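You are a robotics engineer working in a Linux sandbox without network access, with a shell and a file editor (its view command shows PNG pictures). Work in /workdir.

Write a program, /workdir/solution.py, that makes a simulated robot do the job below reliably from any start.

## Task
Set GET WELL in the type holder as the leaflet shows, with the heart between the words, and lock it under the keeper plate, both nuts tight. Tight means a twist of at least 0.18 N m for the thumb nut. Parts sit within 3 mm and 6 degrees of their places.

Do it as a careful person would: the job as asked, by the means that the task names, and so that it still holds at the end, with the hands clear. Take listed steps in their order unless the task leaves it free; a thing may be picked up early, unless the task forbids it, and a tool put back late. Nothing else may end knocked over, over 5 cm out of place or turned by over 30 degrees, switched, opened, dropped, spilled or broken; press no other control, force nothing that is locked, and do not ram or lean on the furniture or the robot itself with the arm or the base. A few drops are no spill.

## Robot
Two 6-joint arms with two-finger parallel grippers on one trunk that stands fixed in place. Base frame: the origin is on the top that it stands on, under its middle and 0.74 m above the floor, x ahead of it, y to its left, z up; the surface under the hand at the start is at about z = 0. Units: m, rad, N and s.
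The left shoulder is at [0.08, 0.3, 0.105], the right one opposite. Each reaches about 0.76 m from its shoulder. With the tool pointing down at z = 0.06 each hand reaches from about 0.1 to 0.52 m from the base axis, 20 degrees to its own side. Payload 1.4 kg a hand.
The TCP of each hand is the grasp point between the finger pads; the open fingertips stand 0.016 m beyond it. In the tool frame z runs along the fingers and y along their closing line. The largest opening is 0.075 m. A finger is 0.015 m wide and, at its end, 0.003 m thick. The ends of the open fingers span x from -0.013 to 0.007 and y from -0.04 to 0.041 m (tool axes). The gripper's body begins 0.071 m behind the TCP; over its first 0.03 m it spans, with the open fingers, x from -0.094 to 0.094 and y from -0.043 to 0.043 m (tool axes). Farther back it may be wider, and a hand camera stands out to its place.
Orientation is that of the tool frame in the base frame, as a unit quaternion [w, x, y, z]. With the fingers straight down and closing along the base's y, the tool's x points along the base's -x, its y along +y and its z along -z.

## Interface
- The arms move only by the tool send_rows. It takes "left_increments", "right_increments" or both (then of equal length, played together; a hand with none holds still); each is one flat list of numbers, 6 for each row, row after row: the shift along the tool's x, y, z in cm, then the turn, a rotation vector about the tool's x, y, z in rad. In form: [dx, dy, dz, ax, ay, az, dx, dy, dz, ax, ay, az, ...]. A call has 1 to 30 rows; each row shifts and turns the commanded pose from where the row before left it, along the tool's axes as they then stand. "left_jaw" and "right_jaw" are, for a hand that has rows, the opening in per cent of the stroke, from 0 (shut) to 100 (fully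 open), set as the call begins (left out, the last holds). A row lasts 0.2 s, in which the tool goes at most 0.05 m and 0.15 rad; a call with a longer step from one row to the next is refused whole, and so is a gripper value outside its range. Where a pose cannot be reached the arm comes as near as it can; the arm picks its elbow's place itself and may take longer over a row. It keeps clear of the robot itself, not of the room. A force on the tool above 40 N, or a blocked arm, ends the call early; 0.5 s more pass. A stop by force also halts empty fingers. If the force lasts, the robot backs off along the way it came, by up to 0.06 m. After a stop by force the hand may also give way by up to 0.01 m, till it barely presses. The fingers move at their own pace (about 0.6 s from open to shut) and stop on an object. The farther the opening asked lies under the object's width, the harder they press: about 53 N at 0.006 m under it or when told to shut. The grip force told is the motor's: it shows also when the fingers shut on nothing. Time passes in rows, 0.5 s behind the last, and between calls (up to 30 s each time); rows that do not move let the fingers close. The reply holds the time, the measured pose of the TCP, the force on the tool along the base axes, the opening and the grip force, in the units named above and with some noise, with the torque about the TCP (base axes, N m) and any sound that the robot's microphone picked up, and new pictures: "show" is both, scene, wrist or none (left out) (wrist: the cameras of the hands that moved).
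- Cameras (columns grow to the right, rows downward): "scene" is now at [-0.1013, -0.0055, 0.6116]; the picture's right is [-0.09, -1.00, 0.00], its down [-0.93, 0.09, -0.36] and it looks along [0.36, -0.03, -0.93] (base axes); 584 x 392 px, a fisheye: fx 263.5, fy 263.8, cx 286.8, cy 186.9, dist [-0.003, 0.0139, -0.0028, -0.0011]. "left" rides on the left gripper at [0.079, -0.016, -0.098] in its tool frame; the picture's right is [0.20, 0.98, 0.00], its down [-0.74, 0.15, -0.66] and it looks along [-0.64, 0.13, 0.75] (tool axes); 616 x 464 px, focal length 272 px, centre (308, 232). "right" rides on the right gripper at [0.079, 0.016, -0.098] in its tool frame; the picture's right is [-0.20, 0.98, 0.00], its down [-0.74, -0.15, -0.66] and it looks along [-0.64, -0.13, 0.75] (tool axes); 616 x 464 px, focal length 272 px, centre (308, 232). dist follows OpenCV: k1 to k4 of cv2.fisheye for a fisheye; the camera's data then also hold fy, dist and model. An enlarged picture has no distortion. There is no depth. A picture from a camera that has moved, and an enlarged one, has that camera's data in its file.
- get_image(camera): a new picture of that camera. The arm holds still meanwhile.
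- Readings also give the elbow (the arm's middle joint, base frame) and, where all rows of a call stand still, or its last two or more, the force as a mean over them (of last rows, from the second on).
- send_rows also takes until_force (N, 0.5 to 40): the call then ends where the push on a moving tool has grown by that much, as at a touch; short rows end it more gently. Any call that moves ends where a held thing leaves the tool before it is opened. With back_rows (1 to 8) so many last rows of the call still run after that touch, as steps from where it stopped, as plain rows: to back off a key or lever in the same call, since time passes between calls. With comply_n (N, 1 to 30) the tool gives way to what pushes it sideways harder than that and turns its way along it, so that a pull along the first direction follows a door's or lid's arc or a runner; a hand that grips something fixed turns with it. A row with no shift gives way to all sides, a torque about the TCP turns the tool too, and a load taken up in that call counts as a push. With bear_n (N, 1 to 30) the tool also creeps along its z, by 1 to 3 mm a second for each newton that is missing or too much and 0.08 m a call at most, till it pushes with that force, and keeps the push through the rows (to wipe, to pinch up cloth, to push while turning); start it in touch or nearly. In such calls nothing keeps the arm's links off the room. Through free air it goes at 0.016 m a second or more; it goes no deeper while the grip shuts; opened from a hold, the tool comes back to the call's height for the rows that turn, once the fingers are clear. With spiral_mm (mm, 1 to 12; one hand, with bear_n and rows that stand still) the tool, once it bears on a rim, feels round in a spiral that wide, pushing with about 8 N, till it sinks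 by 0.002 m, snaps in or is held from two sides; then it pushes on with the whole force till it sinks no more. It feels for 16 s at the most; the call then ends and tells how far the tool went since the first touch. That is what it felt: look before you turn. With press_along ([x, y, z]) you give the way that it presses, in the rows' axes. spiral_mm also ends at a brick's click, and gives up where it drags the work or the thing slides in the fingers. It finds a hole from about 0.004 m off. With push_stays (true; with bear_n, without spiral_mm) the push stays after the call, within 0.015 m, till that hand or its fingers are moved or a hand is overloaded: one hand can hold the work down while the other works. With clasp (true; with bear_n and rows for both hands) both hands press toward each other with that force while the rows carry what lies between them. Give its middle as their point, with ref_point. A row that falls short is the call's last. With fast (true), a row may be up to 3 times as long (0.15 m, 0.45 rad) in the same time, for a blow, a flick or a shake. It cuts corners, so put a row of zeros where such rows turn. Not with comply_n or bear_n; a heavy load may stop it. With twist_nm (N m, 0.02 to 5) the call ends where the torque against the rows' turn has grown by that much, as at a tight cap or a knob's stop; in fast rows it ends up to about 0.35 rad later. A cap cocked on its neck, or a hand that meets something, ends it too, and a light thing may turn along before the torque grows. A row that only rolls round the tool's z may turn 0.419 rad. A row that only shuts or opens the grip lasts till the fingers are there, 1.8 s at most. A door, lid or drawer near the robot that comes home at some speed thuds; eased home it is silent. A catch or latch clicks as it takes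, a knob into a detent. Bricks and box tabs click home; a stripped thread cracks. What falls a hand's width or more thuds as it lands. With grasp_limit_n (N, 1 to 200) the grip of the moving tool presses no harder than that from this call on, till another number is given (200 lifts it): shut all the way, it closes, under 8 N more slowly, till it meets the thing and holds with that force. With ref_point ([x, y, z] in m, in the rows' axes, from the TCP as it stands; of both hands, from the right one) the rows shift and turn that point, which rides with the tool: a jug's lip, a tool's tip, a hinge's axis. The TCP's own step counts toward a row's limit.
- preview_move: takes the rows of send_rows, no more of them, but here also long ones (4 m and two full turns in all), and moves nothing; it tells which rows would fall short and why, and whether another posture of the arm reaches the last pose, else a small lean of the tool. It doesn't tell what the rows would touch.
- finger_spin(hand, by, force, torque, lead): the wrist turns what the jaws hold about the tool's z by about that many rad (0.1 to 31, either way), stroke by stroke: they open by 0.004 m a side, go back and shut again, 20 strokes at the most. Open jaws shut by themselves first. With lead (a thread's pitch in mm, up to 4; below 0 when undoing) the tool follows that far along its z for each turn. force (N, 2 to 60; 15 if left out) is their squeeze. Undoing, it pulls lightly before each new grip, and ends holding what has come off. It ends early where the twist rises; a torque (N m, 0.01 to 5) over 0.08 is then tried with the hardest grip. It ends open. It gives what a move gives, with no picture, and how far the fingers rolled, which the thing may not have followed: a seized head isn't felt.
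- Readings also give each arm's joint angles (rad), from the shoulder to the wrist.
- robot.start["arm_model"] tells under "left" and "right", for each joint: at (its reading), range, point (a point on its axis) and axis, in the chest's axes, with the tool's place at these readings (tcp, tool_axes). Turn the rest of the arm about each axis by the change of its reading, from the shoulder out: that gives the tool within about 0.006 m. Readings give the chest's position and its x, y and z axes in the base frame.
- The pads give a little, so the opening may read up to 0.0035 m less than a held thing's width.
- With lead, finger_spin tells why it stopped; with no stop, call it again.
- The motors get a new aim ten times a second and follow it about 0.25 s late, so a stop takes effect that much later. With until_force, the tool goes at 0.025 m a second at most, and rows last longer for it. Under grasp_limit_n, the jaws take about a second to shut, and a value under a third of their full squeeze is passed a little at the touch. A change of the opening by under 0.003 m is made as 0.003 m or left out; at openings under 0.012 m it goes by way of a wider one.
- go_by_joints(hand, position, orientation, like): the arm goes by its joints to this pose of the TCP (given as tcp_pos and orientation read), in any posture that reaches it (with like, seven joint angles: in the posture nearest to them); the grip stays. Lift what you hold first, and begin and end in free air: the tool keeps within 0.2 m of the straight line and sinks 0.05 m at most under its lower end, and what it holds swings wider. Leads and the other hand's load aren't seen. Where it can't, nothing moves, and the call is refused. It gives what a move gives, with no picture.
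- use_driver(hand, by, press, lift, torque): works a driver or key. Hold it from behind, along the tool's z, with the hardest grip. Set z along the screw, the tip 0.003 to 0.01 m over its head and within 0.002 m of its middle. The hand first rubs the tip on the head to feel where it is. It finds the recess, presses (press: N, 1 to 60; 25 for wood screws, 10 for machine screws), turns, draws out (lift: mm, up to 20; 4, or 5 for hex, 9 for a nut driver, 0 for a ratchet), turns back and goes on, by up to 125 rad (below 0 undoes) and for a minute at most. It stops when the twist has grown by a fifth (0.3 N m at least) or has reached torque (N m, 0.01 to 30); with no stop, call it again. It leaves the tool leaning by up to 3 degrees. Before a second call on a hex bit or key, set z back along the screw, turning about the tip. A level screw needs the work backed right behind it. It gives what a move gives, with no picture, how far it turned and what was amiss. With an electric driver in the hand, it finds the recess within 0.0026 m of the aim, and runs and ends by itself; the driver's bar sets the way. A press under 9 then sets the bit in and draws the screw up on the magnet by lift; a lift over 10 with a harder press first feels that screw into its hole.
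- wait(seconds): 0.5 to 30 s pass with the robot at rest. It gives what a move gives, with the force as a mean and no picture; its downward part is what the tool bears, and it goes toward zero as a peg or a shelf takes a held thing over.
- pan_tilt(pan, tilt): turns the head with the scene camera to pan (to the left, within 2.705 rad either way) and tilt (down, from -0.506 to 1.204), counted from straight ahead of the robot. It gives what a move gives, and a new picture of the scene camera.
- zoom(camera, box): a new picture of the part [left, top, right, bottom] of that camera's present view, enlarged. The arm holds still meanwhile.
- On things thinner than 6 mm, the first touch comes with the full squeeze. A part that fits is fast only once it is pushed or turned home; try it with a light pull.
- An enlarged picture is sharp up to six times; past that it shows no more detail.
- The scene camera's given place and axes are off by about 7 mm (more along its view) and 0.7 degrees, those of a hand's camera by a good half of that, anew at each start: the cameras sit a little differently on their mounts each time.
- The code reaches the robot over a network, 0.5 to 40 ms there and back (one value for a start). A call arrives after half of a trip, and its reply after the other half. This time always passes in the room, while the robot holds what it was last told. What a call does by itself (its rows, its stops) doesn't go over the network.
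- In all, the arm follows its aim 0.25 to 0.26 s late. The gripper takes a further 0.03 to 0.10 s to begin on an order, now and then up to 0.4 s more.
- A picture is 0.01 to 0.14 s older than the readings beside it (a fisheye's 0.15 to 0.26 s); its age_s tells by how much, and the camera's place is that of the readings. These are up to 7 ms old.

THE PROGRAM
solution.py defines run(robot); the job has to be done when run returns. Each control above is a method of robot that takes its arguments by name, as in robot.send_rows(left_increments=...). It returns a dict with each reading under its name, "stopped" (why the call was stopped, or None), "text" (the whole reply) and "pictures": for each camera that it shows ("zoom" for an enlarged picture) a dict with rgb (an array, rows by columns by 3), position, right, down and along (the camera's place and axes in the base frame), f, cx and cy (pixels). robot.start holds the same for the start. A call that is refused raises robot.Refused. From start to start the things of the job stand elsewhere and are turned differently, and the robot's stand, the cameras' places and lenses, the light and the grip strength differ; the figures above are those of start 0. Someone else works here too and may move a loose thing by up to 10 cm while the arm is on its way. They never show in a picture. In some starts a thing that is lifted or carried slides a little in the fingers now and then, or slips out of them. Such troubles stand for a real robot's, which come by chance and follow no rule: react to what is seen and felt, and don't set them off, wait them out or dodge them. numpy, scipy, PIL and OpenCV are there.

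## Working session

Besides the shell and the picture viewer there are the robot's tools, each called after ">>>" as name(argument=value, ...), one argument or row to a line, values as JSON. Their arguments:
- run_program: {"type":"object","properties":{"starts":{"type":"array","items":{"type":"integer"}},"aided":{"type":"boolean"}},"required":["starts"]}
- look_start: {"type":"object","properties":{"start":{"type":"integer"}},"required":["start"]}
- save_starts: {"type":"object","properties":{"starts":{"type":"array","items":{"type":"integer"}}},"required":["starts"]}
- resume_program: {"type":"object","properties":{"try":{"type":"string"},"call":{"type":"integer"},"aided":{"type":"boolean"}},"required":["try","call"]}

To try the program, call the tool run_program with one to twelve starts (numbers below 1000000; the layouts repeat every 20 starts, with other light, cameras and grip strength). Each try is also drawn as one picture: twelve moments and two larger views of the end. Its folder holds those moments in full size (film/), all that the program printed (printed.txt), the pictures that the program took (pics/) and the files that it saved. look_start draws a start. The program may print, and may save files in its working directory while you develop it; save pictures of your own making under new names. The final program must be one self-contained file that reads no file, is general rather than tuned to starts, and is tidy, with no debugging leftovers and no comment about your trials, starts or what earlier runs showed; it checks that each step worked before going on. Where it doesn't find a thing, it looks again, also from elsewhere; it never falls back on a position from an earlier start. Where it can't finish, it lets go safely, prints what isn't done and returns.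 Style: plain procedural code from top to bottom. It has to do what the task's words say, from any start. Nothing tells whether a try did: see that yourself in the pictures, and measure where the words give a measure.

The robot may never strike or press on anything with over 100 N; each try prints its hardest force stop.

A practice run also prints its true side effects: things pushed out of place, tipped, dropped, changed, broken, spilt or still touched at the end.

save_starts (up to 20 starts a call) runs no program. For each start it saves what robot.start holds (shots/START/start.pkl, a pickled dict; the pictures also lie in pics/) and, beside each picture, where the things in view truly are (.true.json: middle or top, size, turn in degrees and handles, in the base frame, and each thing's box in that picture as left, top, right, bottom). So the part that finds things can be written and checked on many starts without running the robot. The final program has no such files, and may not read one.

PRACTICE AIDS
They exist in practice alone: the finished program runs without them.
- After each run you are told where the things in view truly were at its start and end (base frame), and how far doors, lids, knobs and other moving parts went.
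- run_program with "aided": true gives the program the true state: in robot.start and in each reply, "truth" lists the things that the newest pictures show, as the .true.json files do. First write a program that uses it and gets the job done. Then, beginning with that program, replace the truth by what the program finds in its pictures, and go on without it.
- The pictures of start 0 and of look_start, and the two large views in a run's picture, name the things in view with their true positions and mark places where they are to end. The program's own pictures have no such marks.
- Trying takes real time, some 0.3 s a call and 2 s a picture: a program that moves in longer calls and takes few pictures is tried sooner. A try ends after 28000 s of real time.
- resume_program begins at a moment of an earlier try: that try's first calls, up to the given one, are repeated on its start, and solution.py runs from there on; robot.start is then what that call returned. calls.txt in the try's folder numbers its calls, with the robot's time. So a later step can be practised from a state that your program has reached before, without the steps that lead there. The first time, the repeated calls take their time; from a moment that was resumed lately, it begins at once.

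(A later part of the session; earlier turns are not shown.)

```bash
cd /workdir && ls && wc -l src/* && ls runs | tail -20 && sed -n 1,140p runs/030_start62/printed.txt | cut -c1-220
```

```text
__pycache__
build.sh
dev
mont.py
pics
runs
shots
solution.py
src
start0
tab.py
    94 src/a_geometry.py
   153 src/b_things.py
   274 src/c_vision.py
   228 src/d_find.py
   328 src/e_arm.py
   198 src/f_survey.py
   224 src/g_plan.py
   572 src/h_task.py
  2071 total
022_start59
023_start57
024_start53
025_start53
026_start57
027_start57
028_start57
029_start57
030_start60
030_start61
030_start62
030_start63
030_start64
030_start65
030_start66
030_start68
030_start69
030_start72
030_start73
030_start77
[18] calibrated left [  0.    -5.38   6.79   4.62 -16.22 -16.02] [ 77.87 -17.52 -98.  ] grid (-7.7 19.0 0.0 yaw -0.2 tilt 0.0) 7
[35] calibrated right [  0.    -5.88   9.41  -8.96  -3.48 -50.41] [ 69.91  18.97 -92.95] grid (-3.1 22.3 0.0 yaw 0.0 tilt 0.0) 7
[51] holder (312.0 -63.4 23.1 yaw -83.9 tilt 0.1) 3
[51] survey holder 0.00/0.00 [312 -63  23]! | plate 0.00/0.00 [423 -77  18] | heart 0.98/2.24 [ 304 -433   18] | nut/t91 0.00/1.31 [ 158 -735   18] | L 0.97/2.20 [ 277 -373   19] | E 0.85/1.97 [ 161 -290   14] | E 0.97/2
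[51] shift [ 4.89 -1.89  0.  ]
[52] grip block:G (161.3 118.3 5.6 yaw -104.1 tilt 0.6) right w 18 set lean 12 play 7.0 calls 1
[57]   about E 0.94/2.28 [216 175  18]! | G 0.93/2.27 [165 118  12]!
[57]  found True block:G (164.7 117.4 0.3 yaw -104.6 tilt 0.3) s 0.88 m 2.27 0.93
[67]  picked 10 gap 16.9 held off [ 0.2 -0.   0.1] [ 0.1  0.  -0.3] True b0.91 b0.89 b0.87
[70]   sight [ -4.5   0.1 -26.3] max 4.5 held off [0.2 0.  0.1] [ 0.3  0.  -0.1] (312.0 -63.4 23.3 yaw -83.9 tilt 0.1) ?0.78 ?0.89 b0.92 F [0.7, 0.8, -0.3]
[74]   sight [ -0.4   0.1 -32. ] max 0.4 held off [0.2 0.1 0.1] [ 0.5  0.1 -0.1] (312.0 -63.5 23.2 yaw -83.9 tilt 0.1) ?0.84 ?0.89 b0.92 F [0.8, 0.8, -1.3]
[77]   sight [ -0.   -2.2 -11.3] max 2.2 held off [0.2 0.1 0.1] [ 0.4  0.1 -0.1] (312.0 -63.4 23.2 yaw -83.9 tilt 0.1) ?0.85 ?0.89 b0.93 F [-0.2, -0.2, 0.1]
[80]   sight [-0.5 -0.1 -2.8] max 0.6 held off [ 0.2 -0.   0.2] [ 0.3  0.1 -0.1] (312.0 -63.4 23.2 yaw -83.9 tilt 0.1) ?0.87 ?0.89 b0.90 F [0.9, -0.1, 0.6]
[85]  sits True block:G [ 0.2  0.2 -0.2  0.   0.1 -0.1] ?0.83 ?0.89 b0.92
[86] grip block:E (215.5 175.4 6.5 yaw -61.3 tilt 0.2) right w 16 relay lean 30 play 7.0 calls 1
[89]   about holder 0.00/0.00 [312 -64  23]! | E 0.94/2.20 [216 176  18]!
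[89]  found True block:E (216.0 176.4 5.8 yaw -61.3 tilt 0.1) s 0.81 m 2.20 0.94
[107]  picked 18 gap 15.4 held off [-0.3 -0.  -0.8] [-0.5 -0.3 -0.3] True b0.61 b0.60 b0.83
[108]  spot (262.9 -253.0 5.1 yaw -150.5 tilt 0.4)
Trying the E in pocket 2 again, as the right arm stopped: stopped in row 17 (right hand): the held thing left the tool; the commanded pose is now the measured one.
[111] freed (315.5 -145.2 73.2 yaw -128.5 tilt 2.6)
[118]   about C 0.93/2.30 [ 322 -277   18]! | F 0.92/2.28 [321 121  18]!
[127]   about W 0.94/2.28 [523   4  19]!
[133]   about E 0.92/2.27 [ 164 -287   12]! | nut 0.00/1.81 [ 398 -348   17]!
[139] grip block:E (164.4 -287.0 0.5 yaw 30.0 tilt 0.3) right w 16 relay lean 24 play 7.0 calls 6
[143]   about E 0.95/2.20 [ 164 -288   12]!
[143]  found True block:E (164.1 -287.8 0.3 yaw 29.8 tilt 0.8) s 0.84 m 2.20 0.95
[153]  picked 10 gap 15.4 held off [ 0.1 -0.   0.5] [-0.2  0.  -0. ] True b0.36 b0.73 b0.88
[154]  spot (343.0 -365.0 5.0 yaw -180.0 tilt 0.2)
Trying the E in pocket 2 again, as the right arm stopped: stopped in row 20 (right hand): the held thing left the tool; the commanded pose is now the measured one.
[157] freed (237.6 -367.6 71.1 yaw 108.3 tilt 10.4)
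[163]   about heart 0.98/2.34 [ 304 -430   18]! | block/t90 0.00/1.80 [ 278 -356   15]! | L 0.97/2.31 [ 332 -369   18]!
[163] grip block:None (282.5 -367.6 15.4 yaw -15.5 tilt 90.1) NONE calls 0
[167]   about L 0.97/0.00 [ 277 -373   19] | block/t90 0.00/1.72 [ 279 -356   15]!T
[167]  found True block:None (282.9 -367.6 14.6 yaw -118.9 tilt 90.0) s 0.74 m 1.72 0.00
[171]   about block/t89 0.00/1.62 [ 279 -356   13]!T
[171]  found True block:None (283.3 -367.1 12.4 yaw 86.5 tilt 89.0) s 0.62 m 1.62 0.00
[176]   about block/t90 0.00/1.75 [ 279 -356   14]!T
[176]  found True block:None (283.2 -367.6 14.5 yaw -83.6 tilt 90.4) s 0.76 m 1.75 0.00
[176]  studied block:None 13
[177] grip block:None (283.2 -367.6 14.5 yaw -83.6 tilt 90.4) right w 26 relay lean 30 play 7.0 calls 1
[180]   about E/t90 0.91/2.23 [ 279 -356   14]!T
[180]  found True block:E (283.0 -367.3 14.3 yaw 116.4 tilt 90.1) s 0.87 m 2.23 0.91
[181] grip block:E (283.0 -367.3 14.3 yaw 116.4 tilt 90.1) right w 26 relay lean 30 play 7.0 calls 1
[184]   about E/t90 0.91/2.21 [ 279 -356   14]!T
[184]  found True block:E (283.0 -367.3 14.3 yaw 101.6 tilt 90.1) s 0.85 m 2.21 0.91
[193]  picked 9 gap 25.1 held off [ 0.1 -0.   0.3] [ 0.2 -0.1 -0.3] True b0.85 b0.87 b0.93
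[194]  spot (244.7 -320.8 8.1 yaw -120.3 tilt 21.9)
[203]  laid 10
[204] grip block:E (247.0 -316.9 5.1 yaw -120.3 tilt 0.4) right w 18 set lean 0 play 7.0 calls 1
[208]   about E 0.95/2.25 [ 245 -321   18]!T
[208]  found True block:E (244.9 -320.8 6.2 yaw -120.5 tilt 0.2) s 0.87 m 2.25 0.95
[218]  picked 10 gap 17.2 held off [-0.3  0.  -0. ] [ 0.1 -0.2 -0. ] True b0.89 b0.88 b0.87
[221]   sight [ -1.1   1.3 -33.2] max 1.8 held off [-0.2  0.  -0.1] [ 0.1 -0.3 -0. ] (312.0 -63.4 23.3 yaw -83.9 tilt 0.1) ?0.62 ?0.92 b0.93 F [-0.1, 0.3, -1.7]
[224]   sight [ -0.5  -0.8 -10.5] max 1.1 held off [-0.3 -0.  -0.1] [-0.  -0.2 -0.1] (312.0 -63.4 23.2 yaw -83.9 tilt 0.1) ?0.78 ?0.87 b0.93 F [0.1, 0.6, -0.6]
[227]   sight [-0.4  0.2 -1.3] max 0.5 held off [-0.4 -0.1  0. ] [-0.1 -0.3 -0.1] (312.0 -63.4 23.2 yaw -83.9 tilt 0.1) ?0.77 ?0.84 b0.91 F [0.3, 0.1, 0.1]
[232]  sits True block:E [ 0.2  0.  -0.2  1.2 -0.3 -0.3] ?0.80 ?0.86 b0.81
[235] grip block:T (285.1 290.2 7.2 yaw 159.3 tilt 0.2) left w 18 relay lean 0 play 7.0 calls 3
[238]   about holder 0.00/0.00 [312 -63  23]! | T 0.97/2.30 [283 284  18]!
[238]  found True block:T (283.2 284.0 5.9 yaw 158.7 tilt 0.1) s 0.92 m 2.30 0.97
[249]  picked 11 gap 17.2 held off [-0.3  0.2  0.5] [ 0.4 -0.3  0.3] True b0.87 b0.89 b0.90
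[250]  spot (246.9 99.0 5.1 yaw -149.7 tilt 0.5)
[258]  laid 9
[261] grip block:T (246.9 99.0 5.1 yaw -149.8 tilt 0.5) right w 18 set lean 12 play 7.0 calls 3
[265]   about holder 0.00/0.00 [312 -64  23]! | T 0.95/2.32 [251 103  18]!T
[265]  found True block:T (250.5 103.0 6.3 yaw -149.8 tilt 0.1) s 0.92 m 2.32 0.95
[281]  picked 16 gap 17.2 held off [-0.5  0.1 -0.3] [ 0.7  0.2 -0.2] True b0.67 b0.89 b0.89
[284]   sight [ -1.1  -0.2 -28.5] max 1.2 held off [-0.5  0.2 -0.4] [ 0.9  0.2 -0.1] (312.0 -63.3 23.2 yaw -83.9 tilt 0.1) ?0.64 ?0.77 b0.92 F [0.5, 0.5, 0.7]
[287]   sight [-2.5 -2.3 -9.1] max 3.5 held off [-0.6  0.1 -0.3] [ 0.9  0.3 -0.1] (312.0 -63.4 23.2 yaw -83.9 tilt 0.1) ?0.78 ?0.74 b0.87 F [-1.1, 0.0, -0.4]
[290]   sight [ 0.2  0.5 -4.9] max 0.6 held off [-0.6  0.2 -0.3] [ 1.   0.3 -0. ] (312.0 -63.4 23.1 yaw -83.9 tilt 0.1) ?0.79 ?0.73 b0.92 F [1.2, -1.6, 4.5]
[293]   sight [ 0.2  0.6 -5. ] max 0.6 held off [-0.6  0.1 -0.3] [ 0.8  0.3 -0.1] (311.9 -63.3 23.1 yaw -83.9 tilt 0.1) ?0.79 ?0.73 b0.91 F [1.1, 0.0, 4.3]
[296]   sight [ 1.3  1.7 -6.1] max 2.2 held off [-0.6  0.1 -0.1] [ 0.8  0.3 -0.1] (312.0 -63.5 23.2 yaw -83.9 tilt 0.2) ?0.78 ?0.73 b0.89 F [0.1, -1.1, 3.6]
[299]   sight [ 0.1 -0.2 -2.1] max 0.3 held off [-0.6  0.  -0.2] [ 0.6  0.3 -0.3] (312.0 -63.6 23.2 yaw -83.9 tilt 0.3) ?0.79 ?0.70 b0.92 F [0.2, -0.2, 0.3]
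[304]  sits True block:T [ 0.2  0.1 -0.3  0.2  0.1  0. ] ?0.81 ?0.74 b0.93
[305] grip block:heart (303.8 -430.1 6.3 yaw -85.3 tilt 0.1) right w 16 relay lean 0 play 7.0 calls 1
[308]   about holder 0.00/0.00 [312 -63  23]! | heart 0.97/2.26 [ 304 -430   18]!
[308]  found True block:heart (303.9 -430.4 5.9 yaw -85.3 tilt 0.1) s 0.85 m 2.26 0.97
[319]  picked 11 gap 15.4 held off [ 0.2 -0.   0.8] [-0.1  0.  -0.1] True b0.86 b0.86 b0.93
[320]  spot (263.0 -301.0 5.0 yaw 179.9 tilt 0.1)
[327]  laid 8
[328] grip block:heart (263.0 -301.0 5.0 yaw 179.9 tilt 0.1) right w 18 set lean 0 play 7.0 calls 1
[331]   about heart 0.98/2.29 [ 263 -301   18]!T
[331]  found True block:heart (263.3 -300.7 6.3 yaw -180.0 tilt 0.1) s 0.90 m 2.29 0.98
[342]  picked 11 gap 17.2 held off [-0.3 -0.  -0.2] [-0.   0.1 -0.3] True b0.91 b0.91 b0.91
[345]   sight [ -0.4  -0.2 -31.8] max 0.4 held off [-0.3 -0.1 -0.2] [-0.1  0.1 -0.2] (312.2 -63.1 24.1 yaw -84.0 tilt 0.3) ?0.71 ?0.79 b0.91 F [-0.5, 0.8, -0.2]
[348]   sight [ -2.1   1.3 -22.5] max 2.4 held off [-0.2 -0.  -0.1] [-0.1 -0.  -0.2] (312.0 -63.5 23.1 yaw -83.9 tilt 0.4) ?0.81 ?0.78 b0.94 F [0.3, -0.4, 9.5]
[351]   sight [ -2.3   1.2 -22.6] max 2.5 held off [-0.2  0.   0. ] [ 0.6 -0.1 -0.4] (312.0 -63.4 23.0 yaw -83.9 tilt 0.4) ?0.81 ?0.80 b0.90 F [-0.1, 1.7, 19.8]
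[354]   sight [ -2.3   0.9 -22.7] max 2.4 held off [-0.2  0.1  0. ] [ 0.7 -0.2 -0.3] (311.9 -63.3 22.8 yaw -83.9 tilt 0.6) ?0.81 ?0.81 b0.91 F [-0.9, 0.9, 18.6]
[357]   sight [  7.5   0.6 -19.3] max 7.6 held off [-0.1  0.1 -0.1] [ 0.8 -0.4 -0.2] (312.0 -63.4 22.9 yaw -83.9 tilt 0.5) ?0.78 ?0.78 b0.92 F [-1.4, 0.9, 17.3]
[360]   sight [  7.8   0.3 -18.9] max 7.9 held off [-0.1  0.1 -0.1] [ 0.8 -0.4 -0.2] (312.0 -63.3 23.0 yaw -83.9 tilt 0.3) ?0.78 ?0.76 b0.92 F [-1.8, 1.8, 17.8]
[363]   sight [  8.2  -0.  -18.8] max 8.2 held off [-0.1  0.1 -0.1] [ 0.9 -0.3 -0.3] (312.0 -63.4 23.0 yaw -83.9 tilt 0.2) ?0.79 ?0.77 b0.89 F [-0.8, 2.7, 17.2]
[366]   sight [  8.6  -0.4 -18.5] max 8.6 held off [-0.   0.2 -0.2] [ 0.9 -0.3 -0.3] (312.1 -63.4 23.1 yaw -83.9 tilt 0.2) ?0.79 ?0.77 b0.90 F [-1.4, 2.2, 18.1]
[369]   sight [  8.9  -0.7 -18.5] max 9.0 held off [-0.   0.2 -0.2] [ 0.9 -0.3 -0.4] (312.1 -63.5 23.1 yaw -83.9 tilt 0.1) ?0.78 ?0.76 b0.91 F [-2.1, 2.8, 17.6]
[372]   sight [  9.2  -1.  -18.4] max 9.4 held off [-0.1  0.2 -0.1] [ 0.9 -0.4 -0.4] (312.1 -63.6 23.2 yaw -83.9 tilt 0.1) ?0.79 ?0.76 b0.91 F [-1.5, 4.8, 18.0]
[375]   sight [  9.5  -1.4 -18.3] max 9.6 held off [-0.   0.2 -0.2] [ 0.9 -0.4 -0.4] (312.2 -63.6 23.2 yaw -83.9 tilt 0.1) ?0.79 ?0.77 b0.91 F [-1.0, 4.3, 17.9]
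[378]   sight [  9.5  -1.8 -18.4] max 9.8 held off [-0.1  0.2 -0.1] [ 0.9 -0.4 -0.4] (312.2 -63.7 23.2 yaw -83.9 tilt 0.1) ?0.79 ?0.76 b0.90 F [-2.8, 4.7, 17.7]
[381]   sight [  9.9  -2.2 -18.4] max 10.3 held off [-0.1  0.2 -0.1] [ 0.9 -0.3 -0.4] (312.2 -63.7 23.2 yaw -83.9 tilt 0.1) ?0.80 ?0.77 b0.90 F [-3.0, 4.7, 17.6]
[384]   sight [ 10.   -2.7 -18.4] max 10.5 held off [-0.   0.2 -0.1] [ 1.  -0.3 -0.4] (312.3 -63.7 23.2 yaw -83.9 tilt 0.1) ?0.80 ?0.74 b0.90 F [-2.3, 5.0, 17.8]
[387]   sight [ 10.1  -3.2 -18.7] max 10.9 held off [-0.1  0.2 -0.1] [ 1.  -0.2 -0.4] (312.3 -63.8 23.1 yaw -83.9 tilt 0.1) ?0.79 ?0.75 b0.91 F [-2.8, 6.5, 18.3]
Trying the heart in pocket 4 again, as the block does not find its place.
[388] freed None
[391]   sight [  2.1  -0.2 -31.8] max 2.1 held off [-0.1  0.1 -0. ] [ 0.9 -0.2 -0.4] (312.3 -63.8 23.2 yaw -83.9 tilt 0.2) ?0.67 ?0.80 b0.89 F [-0.5, -1.3, -1.5]
[394]   sight [  8.9  -1.5 -18.1] max 9.0 held off [-0.1  0.1 -0.1] [ 0.9 -0.3 -0.4] (312.3 -63.9 23.2 yaw -83.9 tilt 0.2) ?0.78 ?0.78 b0.92 F [0.7, 0.5, 7.2]
[397]   sight [  8.9  -1.6 -18.1] max 9.1 held off [-0.1  0.1 -0. ] [ 0.9 -0.3 -0.4] (312.3 -63.9 23.2 yaw -83.9 tilt 0.2) ?0.78 ?0.79 b0.93 F [-0.5, 3.2, 16.6]
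[400]   sight [  9.1  -1.7 -18.1] max 9.4 held off [-0.1  0.2 -0.1] [ 1.  -0.4 -0.3] (312.3 -63.9 23.2 yaw -83.9 tilt 0.2) ?0.78 ?0.75 b0.92 F [-0.8, 3.7, 16.0]
[403]   sight [  9.3  -2.  -18.3] max 9.6 held off [-0.1  0.1 -0. ] [ 0.9 -0.4 -0.4] (312.3 -63.9 23.1 yaw -83.9 tilt 0.1) ?0.78 ?0.75 b0.92 F [-0.3, 2.8, 16.4]
[406]   sight [  9.6  -2.2 -18.3] max 10.1 held off [-0.1  0.1 -0.1] [ 0.9 -0.3 -0.3] (312.4 -64.1 23.2 yaw -83.9 tilt 0.1) ?0.78 ?0.75 b0.92 F [-1.1, 4.0, 15.9]
[409]   sight [  9.8  -2.3 -18.3] max 10.2 held off [-0.1  0.2 -0. ] [ 1.  -0.3 -0.4] (312.4 -64.1 23.2 yaw -83.9 tilt 0.1) ?0.79 ?0.75 b0.91 F [-1.9, 4.4, 17.3]
[412]   sight [ 10.   -2.6 -18.3] max 10.4 held off [-0.1  0.2 -0. ] [ 1.  -0.3 -0.4] (312.4 -64.1 23.2 yaw -83.9 tilt 0.0) ?0.79 ?0.73 b0.90 F [-1.8, 4.7, 15.4]
[415]   sight [ 10.3  -2.9 -18.4] max 10.8 held off [-0.1  0.2 -0. ] [ 1.  -0.2 -0.4] (312.4 -64.2 23.1 yaw -83.9 tilt 0.0) ?0.78 ?0.74 b0.91 F [-1.4, 5.8, 16.1]
[418]   sight [ 10.4  -3.1 -18.5] max 11.0 held off [-0.1  0.2  0. ] [ 1.  -0.1 -0.4] (312.4 -64.2 23.1 yaw -83.9 tilt 0.0) ?0.79 ?0.73 b0.91 F [-1.6, 6.9, 14.9]
[421]   sight [-56.8  13.5  -6.5] max 58.8 held off [-0.2  0.1  0.4] [ 1.1  0.4 -0.4] (311.7 -63.5 21.7 yaw -83.7 tilt 0.2) ?0.76 ?0.70 b0.91 F [0.4, 0.9, 11.3]
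[424]   sight [-21.9   5.1  -6.6] max 22.6 held off [-0.3  0.1  0.5] [ 1.   0.4 -0.5] (312.5 -64.4 23.3 yaw -83.9 tilt 0.2) ?0.78 ?0.71 b0.91 F [0.5, 0.4, 11.6]
[427]   sight [-21.3   3.5  -6.8] max 21.8 held off [-0.3  0.1  0.5] [ 0.9  0.4 -0.4] (312.5 -64.4 23.3 yaw -83.9 tilt 0.3) ?0.76 ?0.70 b0.91 F [1.5, -0.7, 9.7]
[430]   sight [-21.9   4.6  -7. ] max 22.6 held off [-0.3  0.   0.6] [ 0.9  0.5 -0.5] (312.5 -64.4 23.3 yaw -83.9 tilt 0.3) ?0.76 ?0.72 b0.89 F [1.1, -3.1, 9.2]
[433]   sight [-22.4   7.1  -7.3] max 23.8 held off [-0.3  0.1  0.6] [ 0.9  0.5 -0.5] (312.5 -64.2 23.2 yaw -83.9 tilt 0.3) ?0.77 ?0.77 b0.89 F [1.7, -4.9, 6.4]
Trying the heart in pocket 4 again, as the block does not find its place.
[434] freed None
[438]   sight [  1.7   3.2 -30.7] max 3.5 held off [-0.2  0.1  0.4] [ 1.   0.4 -0.4] (312.4 -64.2 23.2 yaw -83.9 tilt 0.2) ?0.63 ?0.78 b0.92 F [0.3, 0.8, -0.9]
[441]   sight [ -4.8  -0.7 -22.2] max 4.9 held off [-0.2  0.1  0.4] [ 0.8  0.7 -0.5] (312.5 -64.1 23.2 yaw -83.9 tilt 0.2) ?0.80 ?0.78 b0.91 F [-0.7, 0.8, 9.6]
[444]   sight [ -4.7  -1.  -21.8] max 4.8 held off [-0.2  0.   0.4] [ 0.4  0.7 -0.3] (312.5 -64.1 23.2 yaw -83.9 tilt 0.2) ?0.80 ?0.78 b0.92 F [-2.0, -0.3, 18.0]
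[447]   sight [ -4.4  -1.7 -22. ] max 4.7 held off [-0.3 -0.   0.5] [ 0.2  0.8 -0.4] (312.5 -64.1 23.2 yaw -83.9 tilt 0.2) ?0.80 ?0.77 b0.91 F [-1.6, -0.2, 17.4]
[450]   sight [ -3.8  -2.1 -22.1] max 4.3 held off [-0.3 -0.   0.6] [ 0.1  0.8 -0.4] (312.5 -64.1 23.2 yaw -83.9 tilt 0.2) ?0.79 ?0.77 b0.93 F [-1.3, -0.1, 18.2]
[453]   sight [ -3.2  -2.4 -22.1] max 4.0 held off [-0.3 -0.   0.6] [ 0.1  0.8 -0.4] (312.5 -64.1 23.2 yaw -83.9 tilt 0.1) ?0.80 ?0.77 b0.91 F [-0.6, 0.5, 17.6]
[456]   sight [ -0.4  -2.8 -21.9] max 2.9 held off [-0.2 -0.1  0.5] [ 0.   0.8 -0.4] (312.5 -64.1 23.2 yaw -83.9 tilt 0.1) ?0.80 ?0.76 b0.92 F [-0.7, -0.7, 17.8]
[459]   sight [  0.3  -2.8 -21.9] max 2.9 held off [-0.3 -0.1  0.5] [ 0.   0.8 -0.4] (312.5 -64.1 23.2 yaw -83.9 tilt 0.1) ?0.79 ?0.77 b0.91 F [-0.4, -0.5, 15.5]
[462]   sight [  0.8  -2.6 -21.6] max 2.8 held off [-0.2 -0.   0.4] [ 0.1  0.8 -0.4] (312.5 -64.0 23.2 yaw -83.9 tilt 0.1) ?0.79 ?0.76 b0.92 F [-0.6, -0.8, 17.6]
[465]   sight [  0.8  -2.5 -21.6] max 2.7 held off [-0.2 -0.   0.5] [-0.   0.8 -0.4] (312.6 -64.0 23.2 yaw -83.9 tilt 0.1) ?0.79 ?0.76 b0.91 F [0.1, 0.5, 16.0]
[468]   sight [  0.9  -2.4 -21.6] max 2.6 held off [-0.2 -0.   0.5] [-0.1  0.8 -0.4] (312.6 -64.0 23.2 yaw -83.9 tilt 0.1) ?0.80 ?0.78 b0.91 F [0.5, -0.9, 16.1]
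[471]   sight [  1.   -2.2 -21.5] max 2.5 held off [-0.2 -0.   0.5] [-0.   0.8 -0.4] (312.6 -64.0 23.2 yaw -83.9 tilt 0.1) ?0.80 ?0.77 b0.92 F [0.0, 0.0, 17.0]
[474]   sight [  1.   -2.  -21.3] max 2.3 held off [-0.2 -0.1  0.5] [-0.1  0.9 -0.4] (312.6 -64.0 23.2 yaw -83.9 tilt 0.1) ?0.80 ?0.76 b0.91 F [0.1, -0.3, 17.8]
[477]   sight [ 1.9 16.3 -6.4] max 16.4 held off [-0.2 -0.   0.5] [-0.   1.  -0.4] (312.5 -64.0 23.1 yaw -83.9 tilt 0.1) ?0.78 ?0.68 b0.90 F [0.1, -0.4, 12.0]
[480]   sight [ 2.6 15.7 -6.8] max 15.9 held off [-0.3 -0.1  0.6] [-0.2  1.  -0.5] (312.6 -64.0 23.2 yaw -83.9 tilt 0.1) ?0.77 ?0.69 b0.91 F [-1.9, 0.2, 12.6]
Trying the heart in pocket 4 again, as the block does not find its place.
[481] freed None
[482]  spot (247.0 -205.0 5.0 yaw -150.5 tilt 0.2)
[489]  laid 8
[490] grip block:heart (247.0 -205.0 5.0 yaw -150.4 tilt 0.2) right w 18 set lean 0 play 7.0 calls 1
[493]   about holder 0.00/0.00 [312 -64  24]! | heart 0.98/2.28 [ 248 -204   18]!T
[493]  found True block:heart (247.6 -204.1 6.3 yaw -150.2 tilt 0.1) s 0.89 m 2.28 0.98
```

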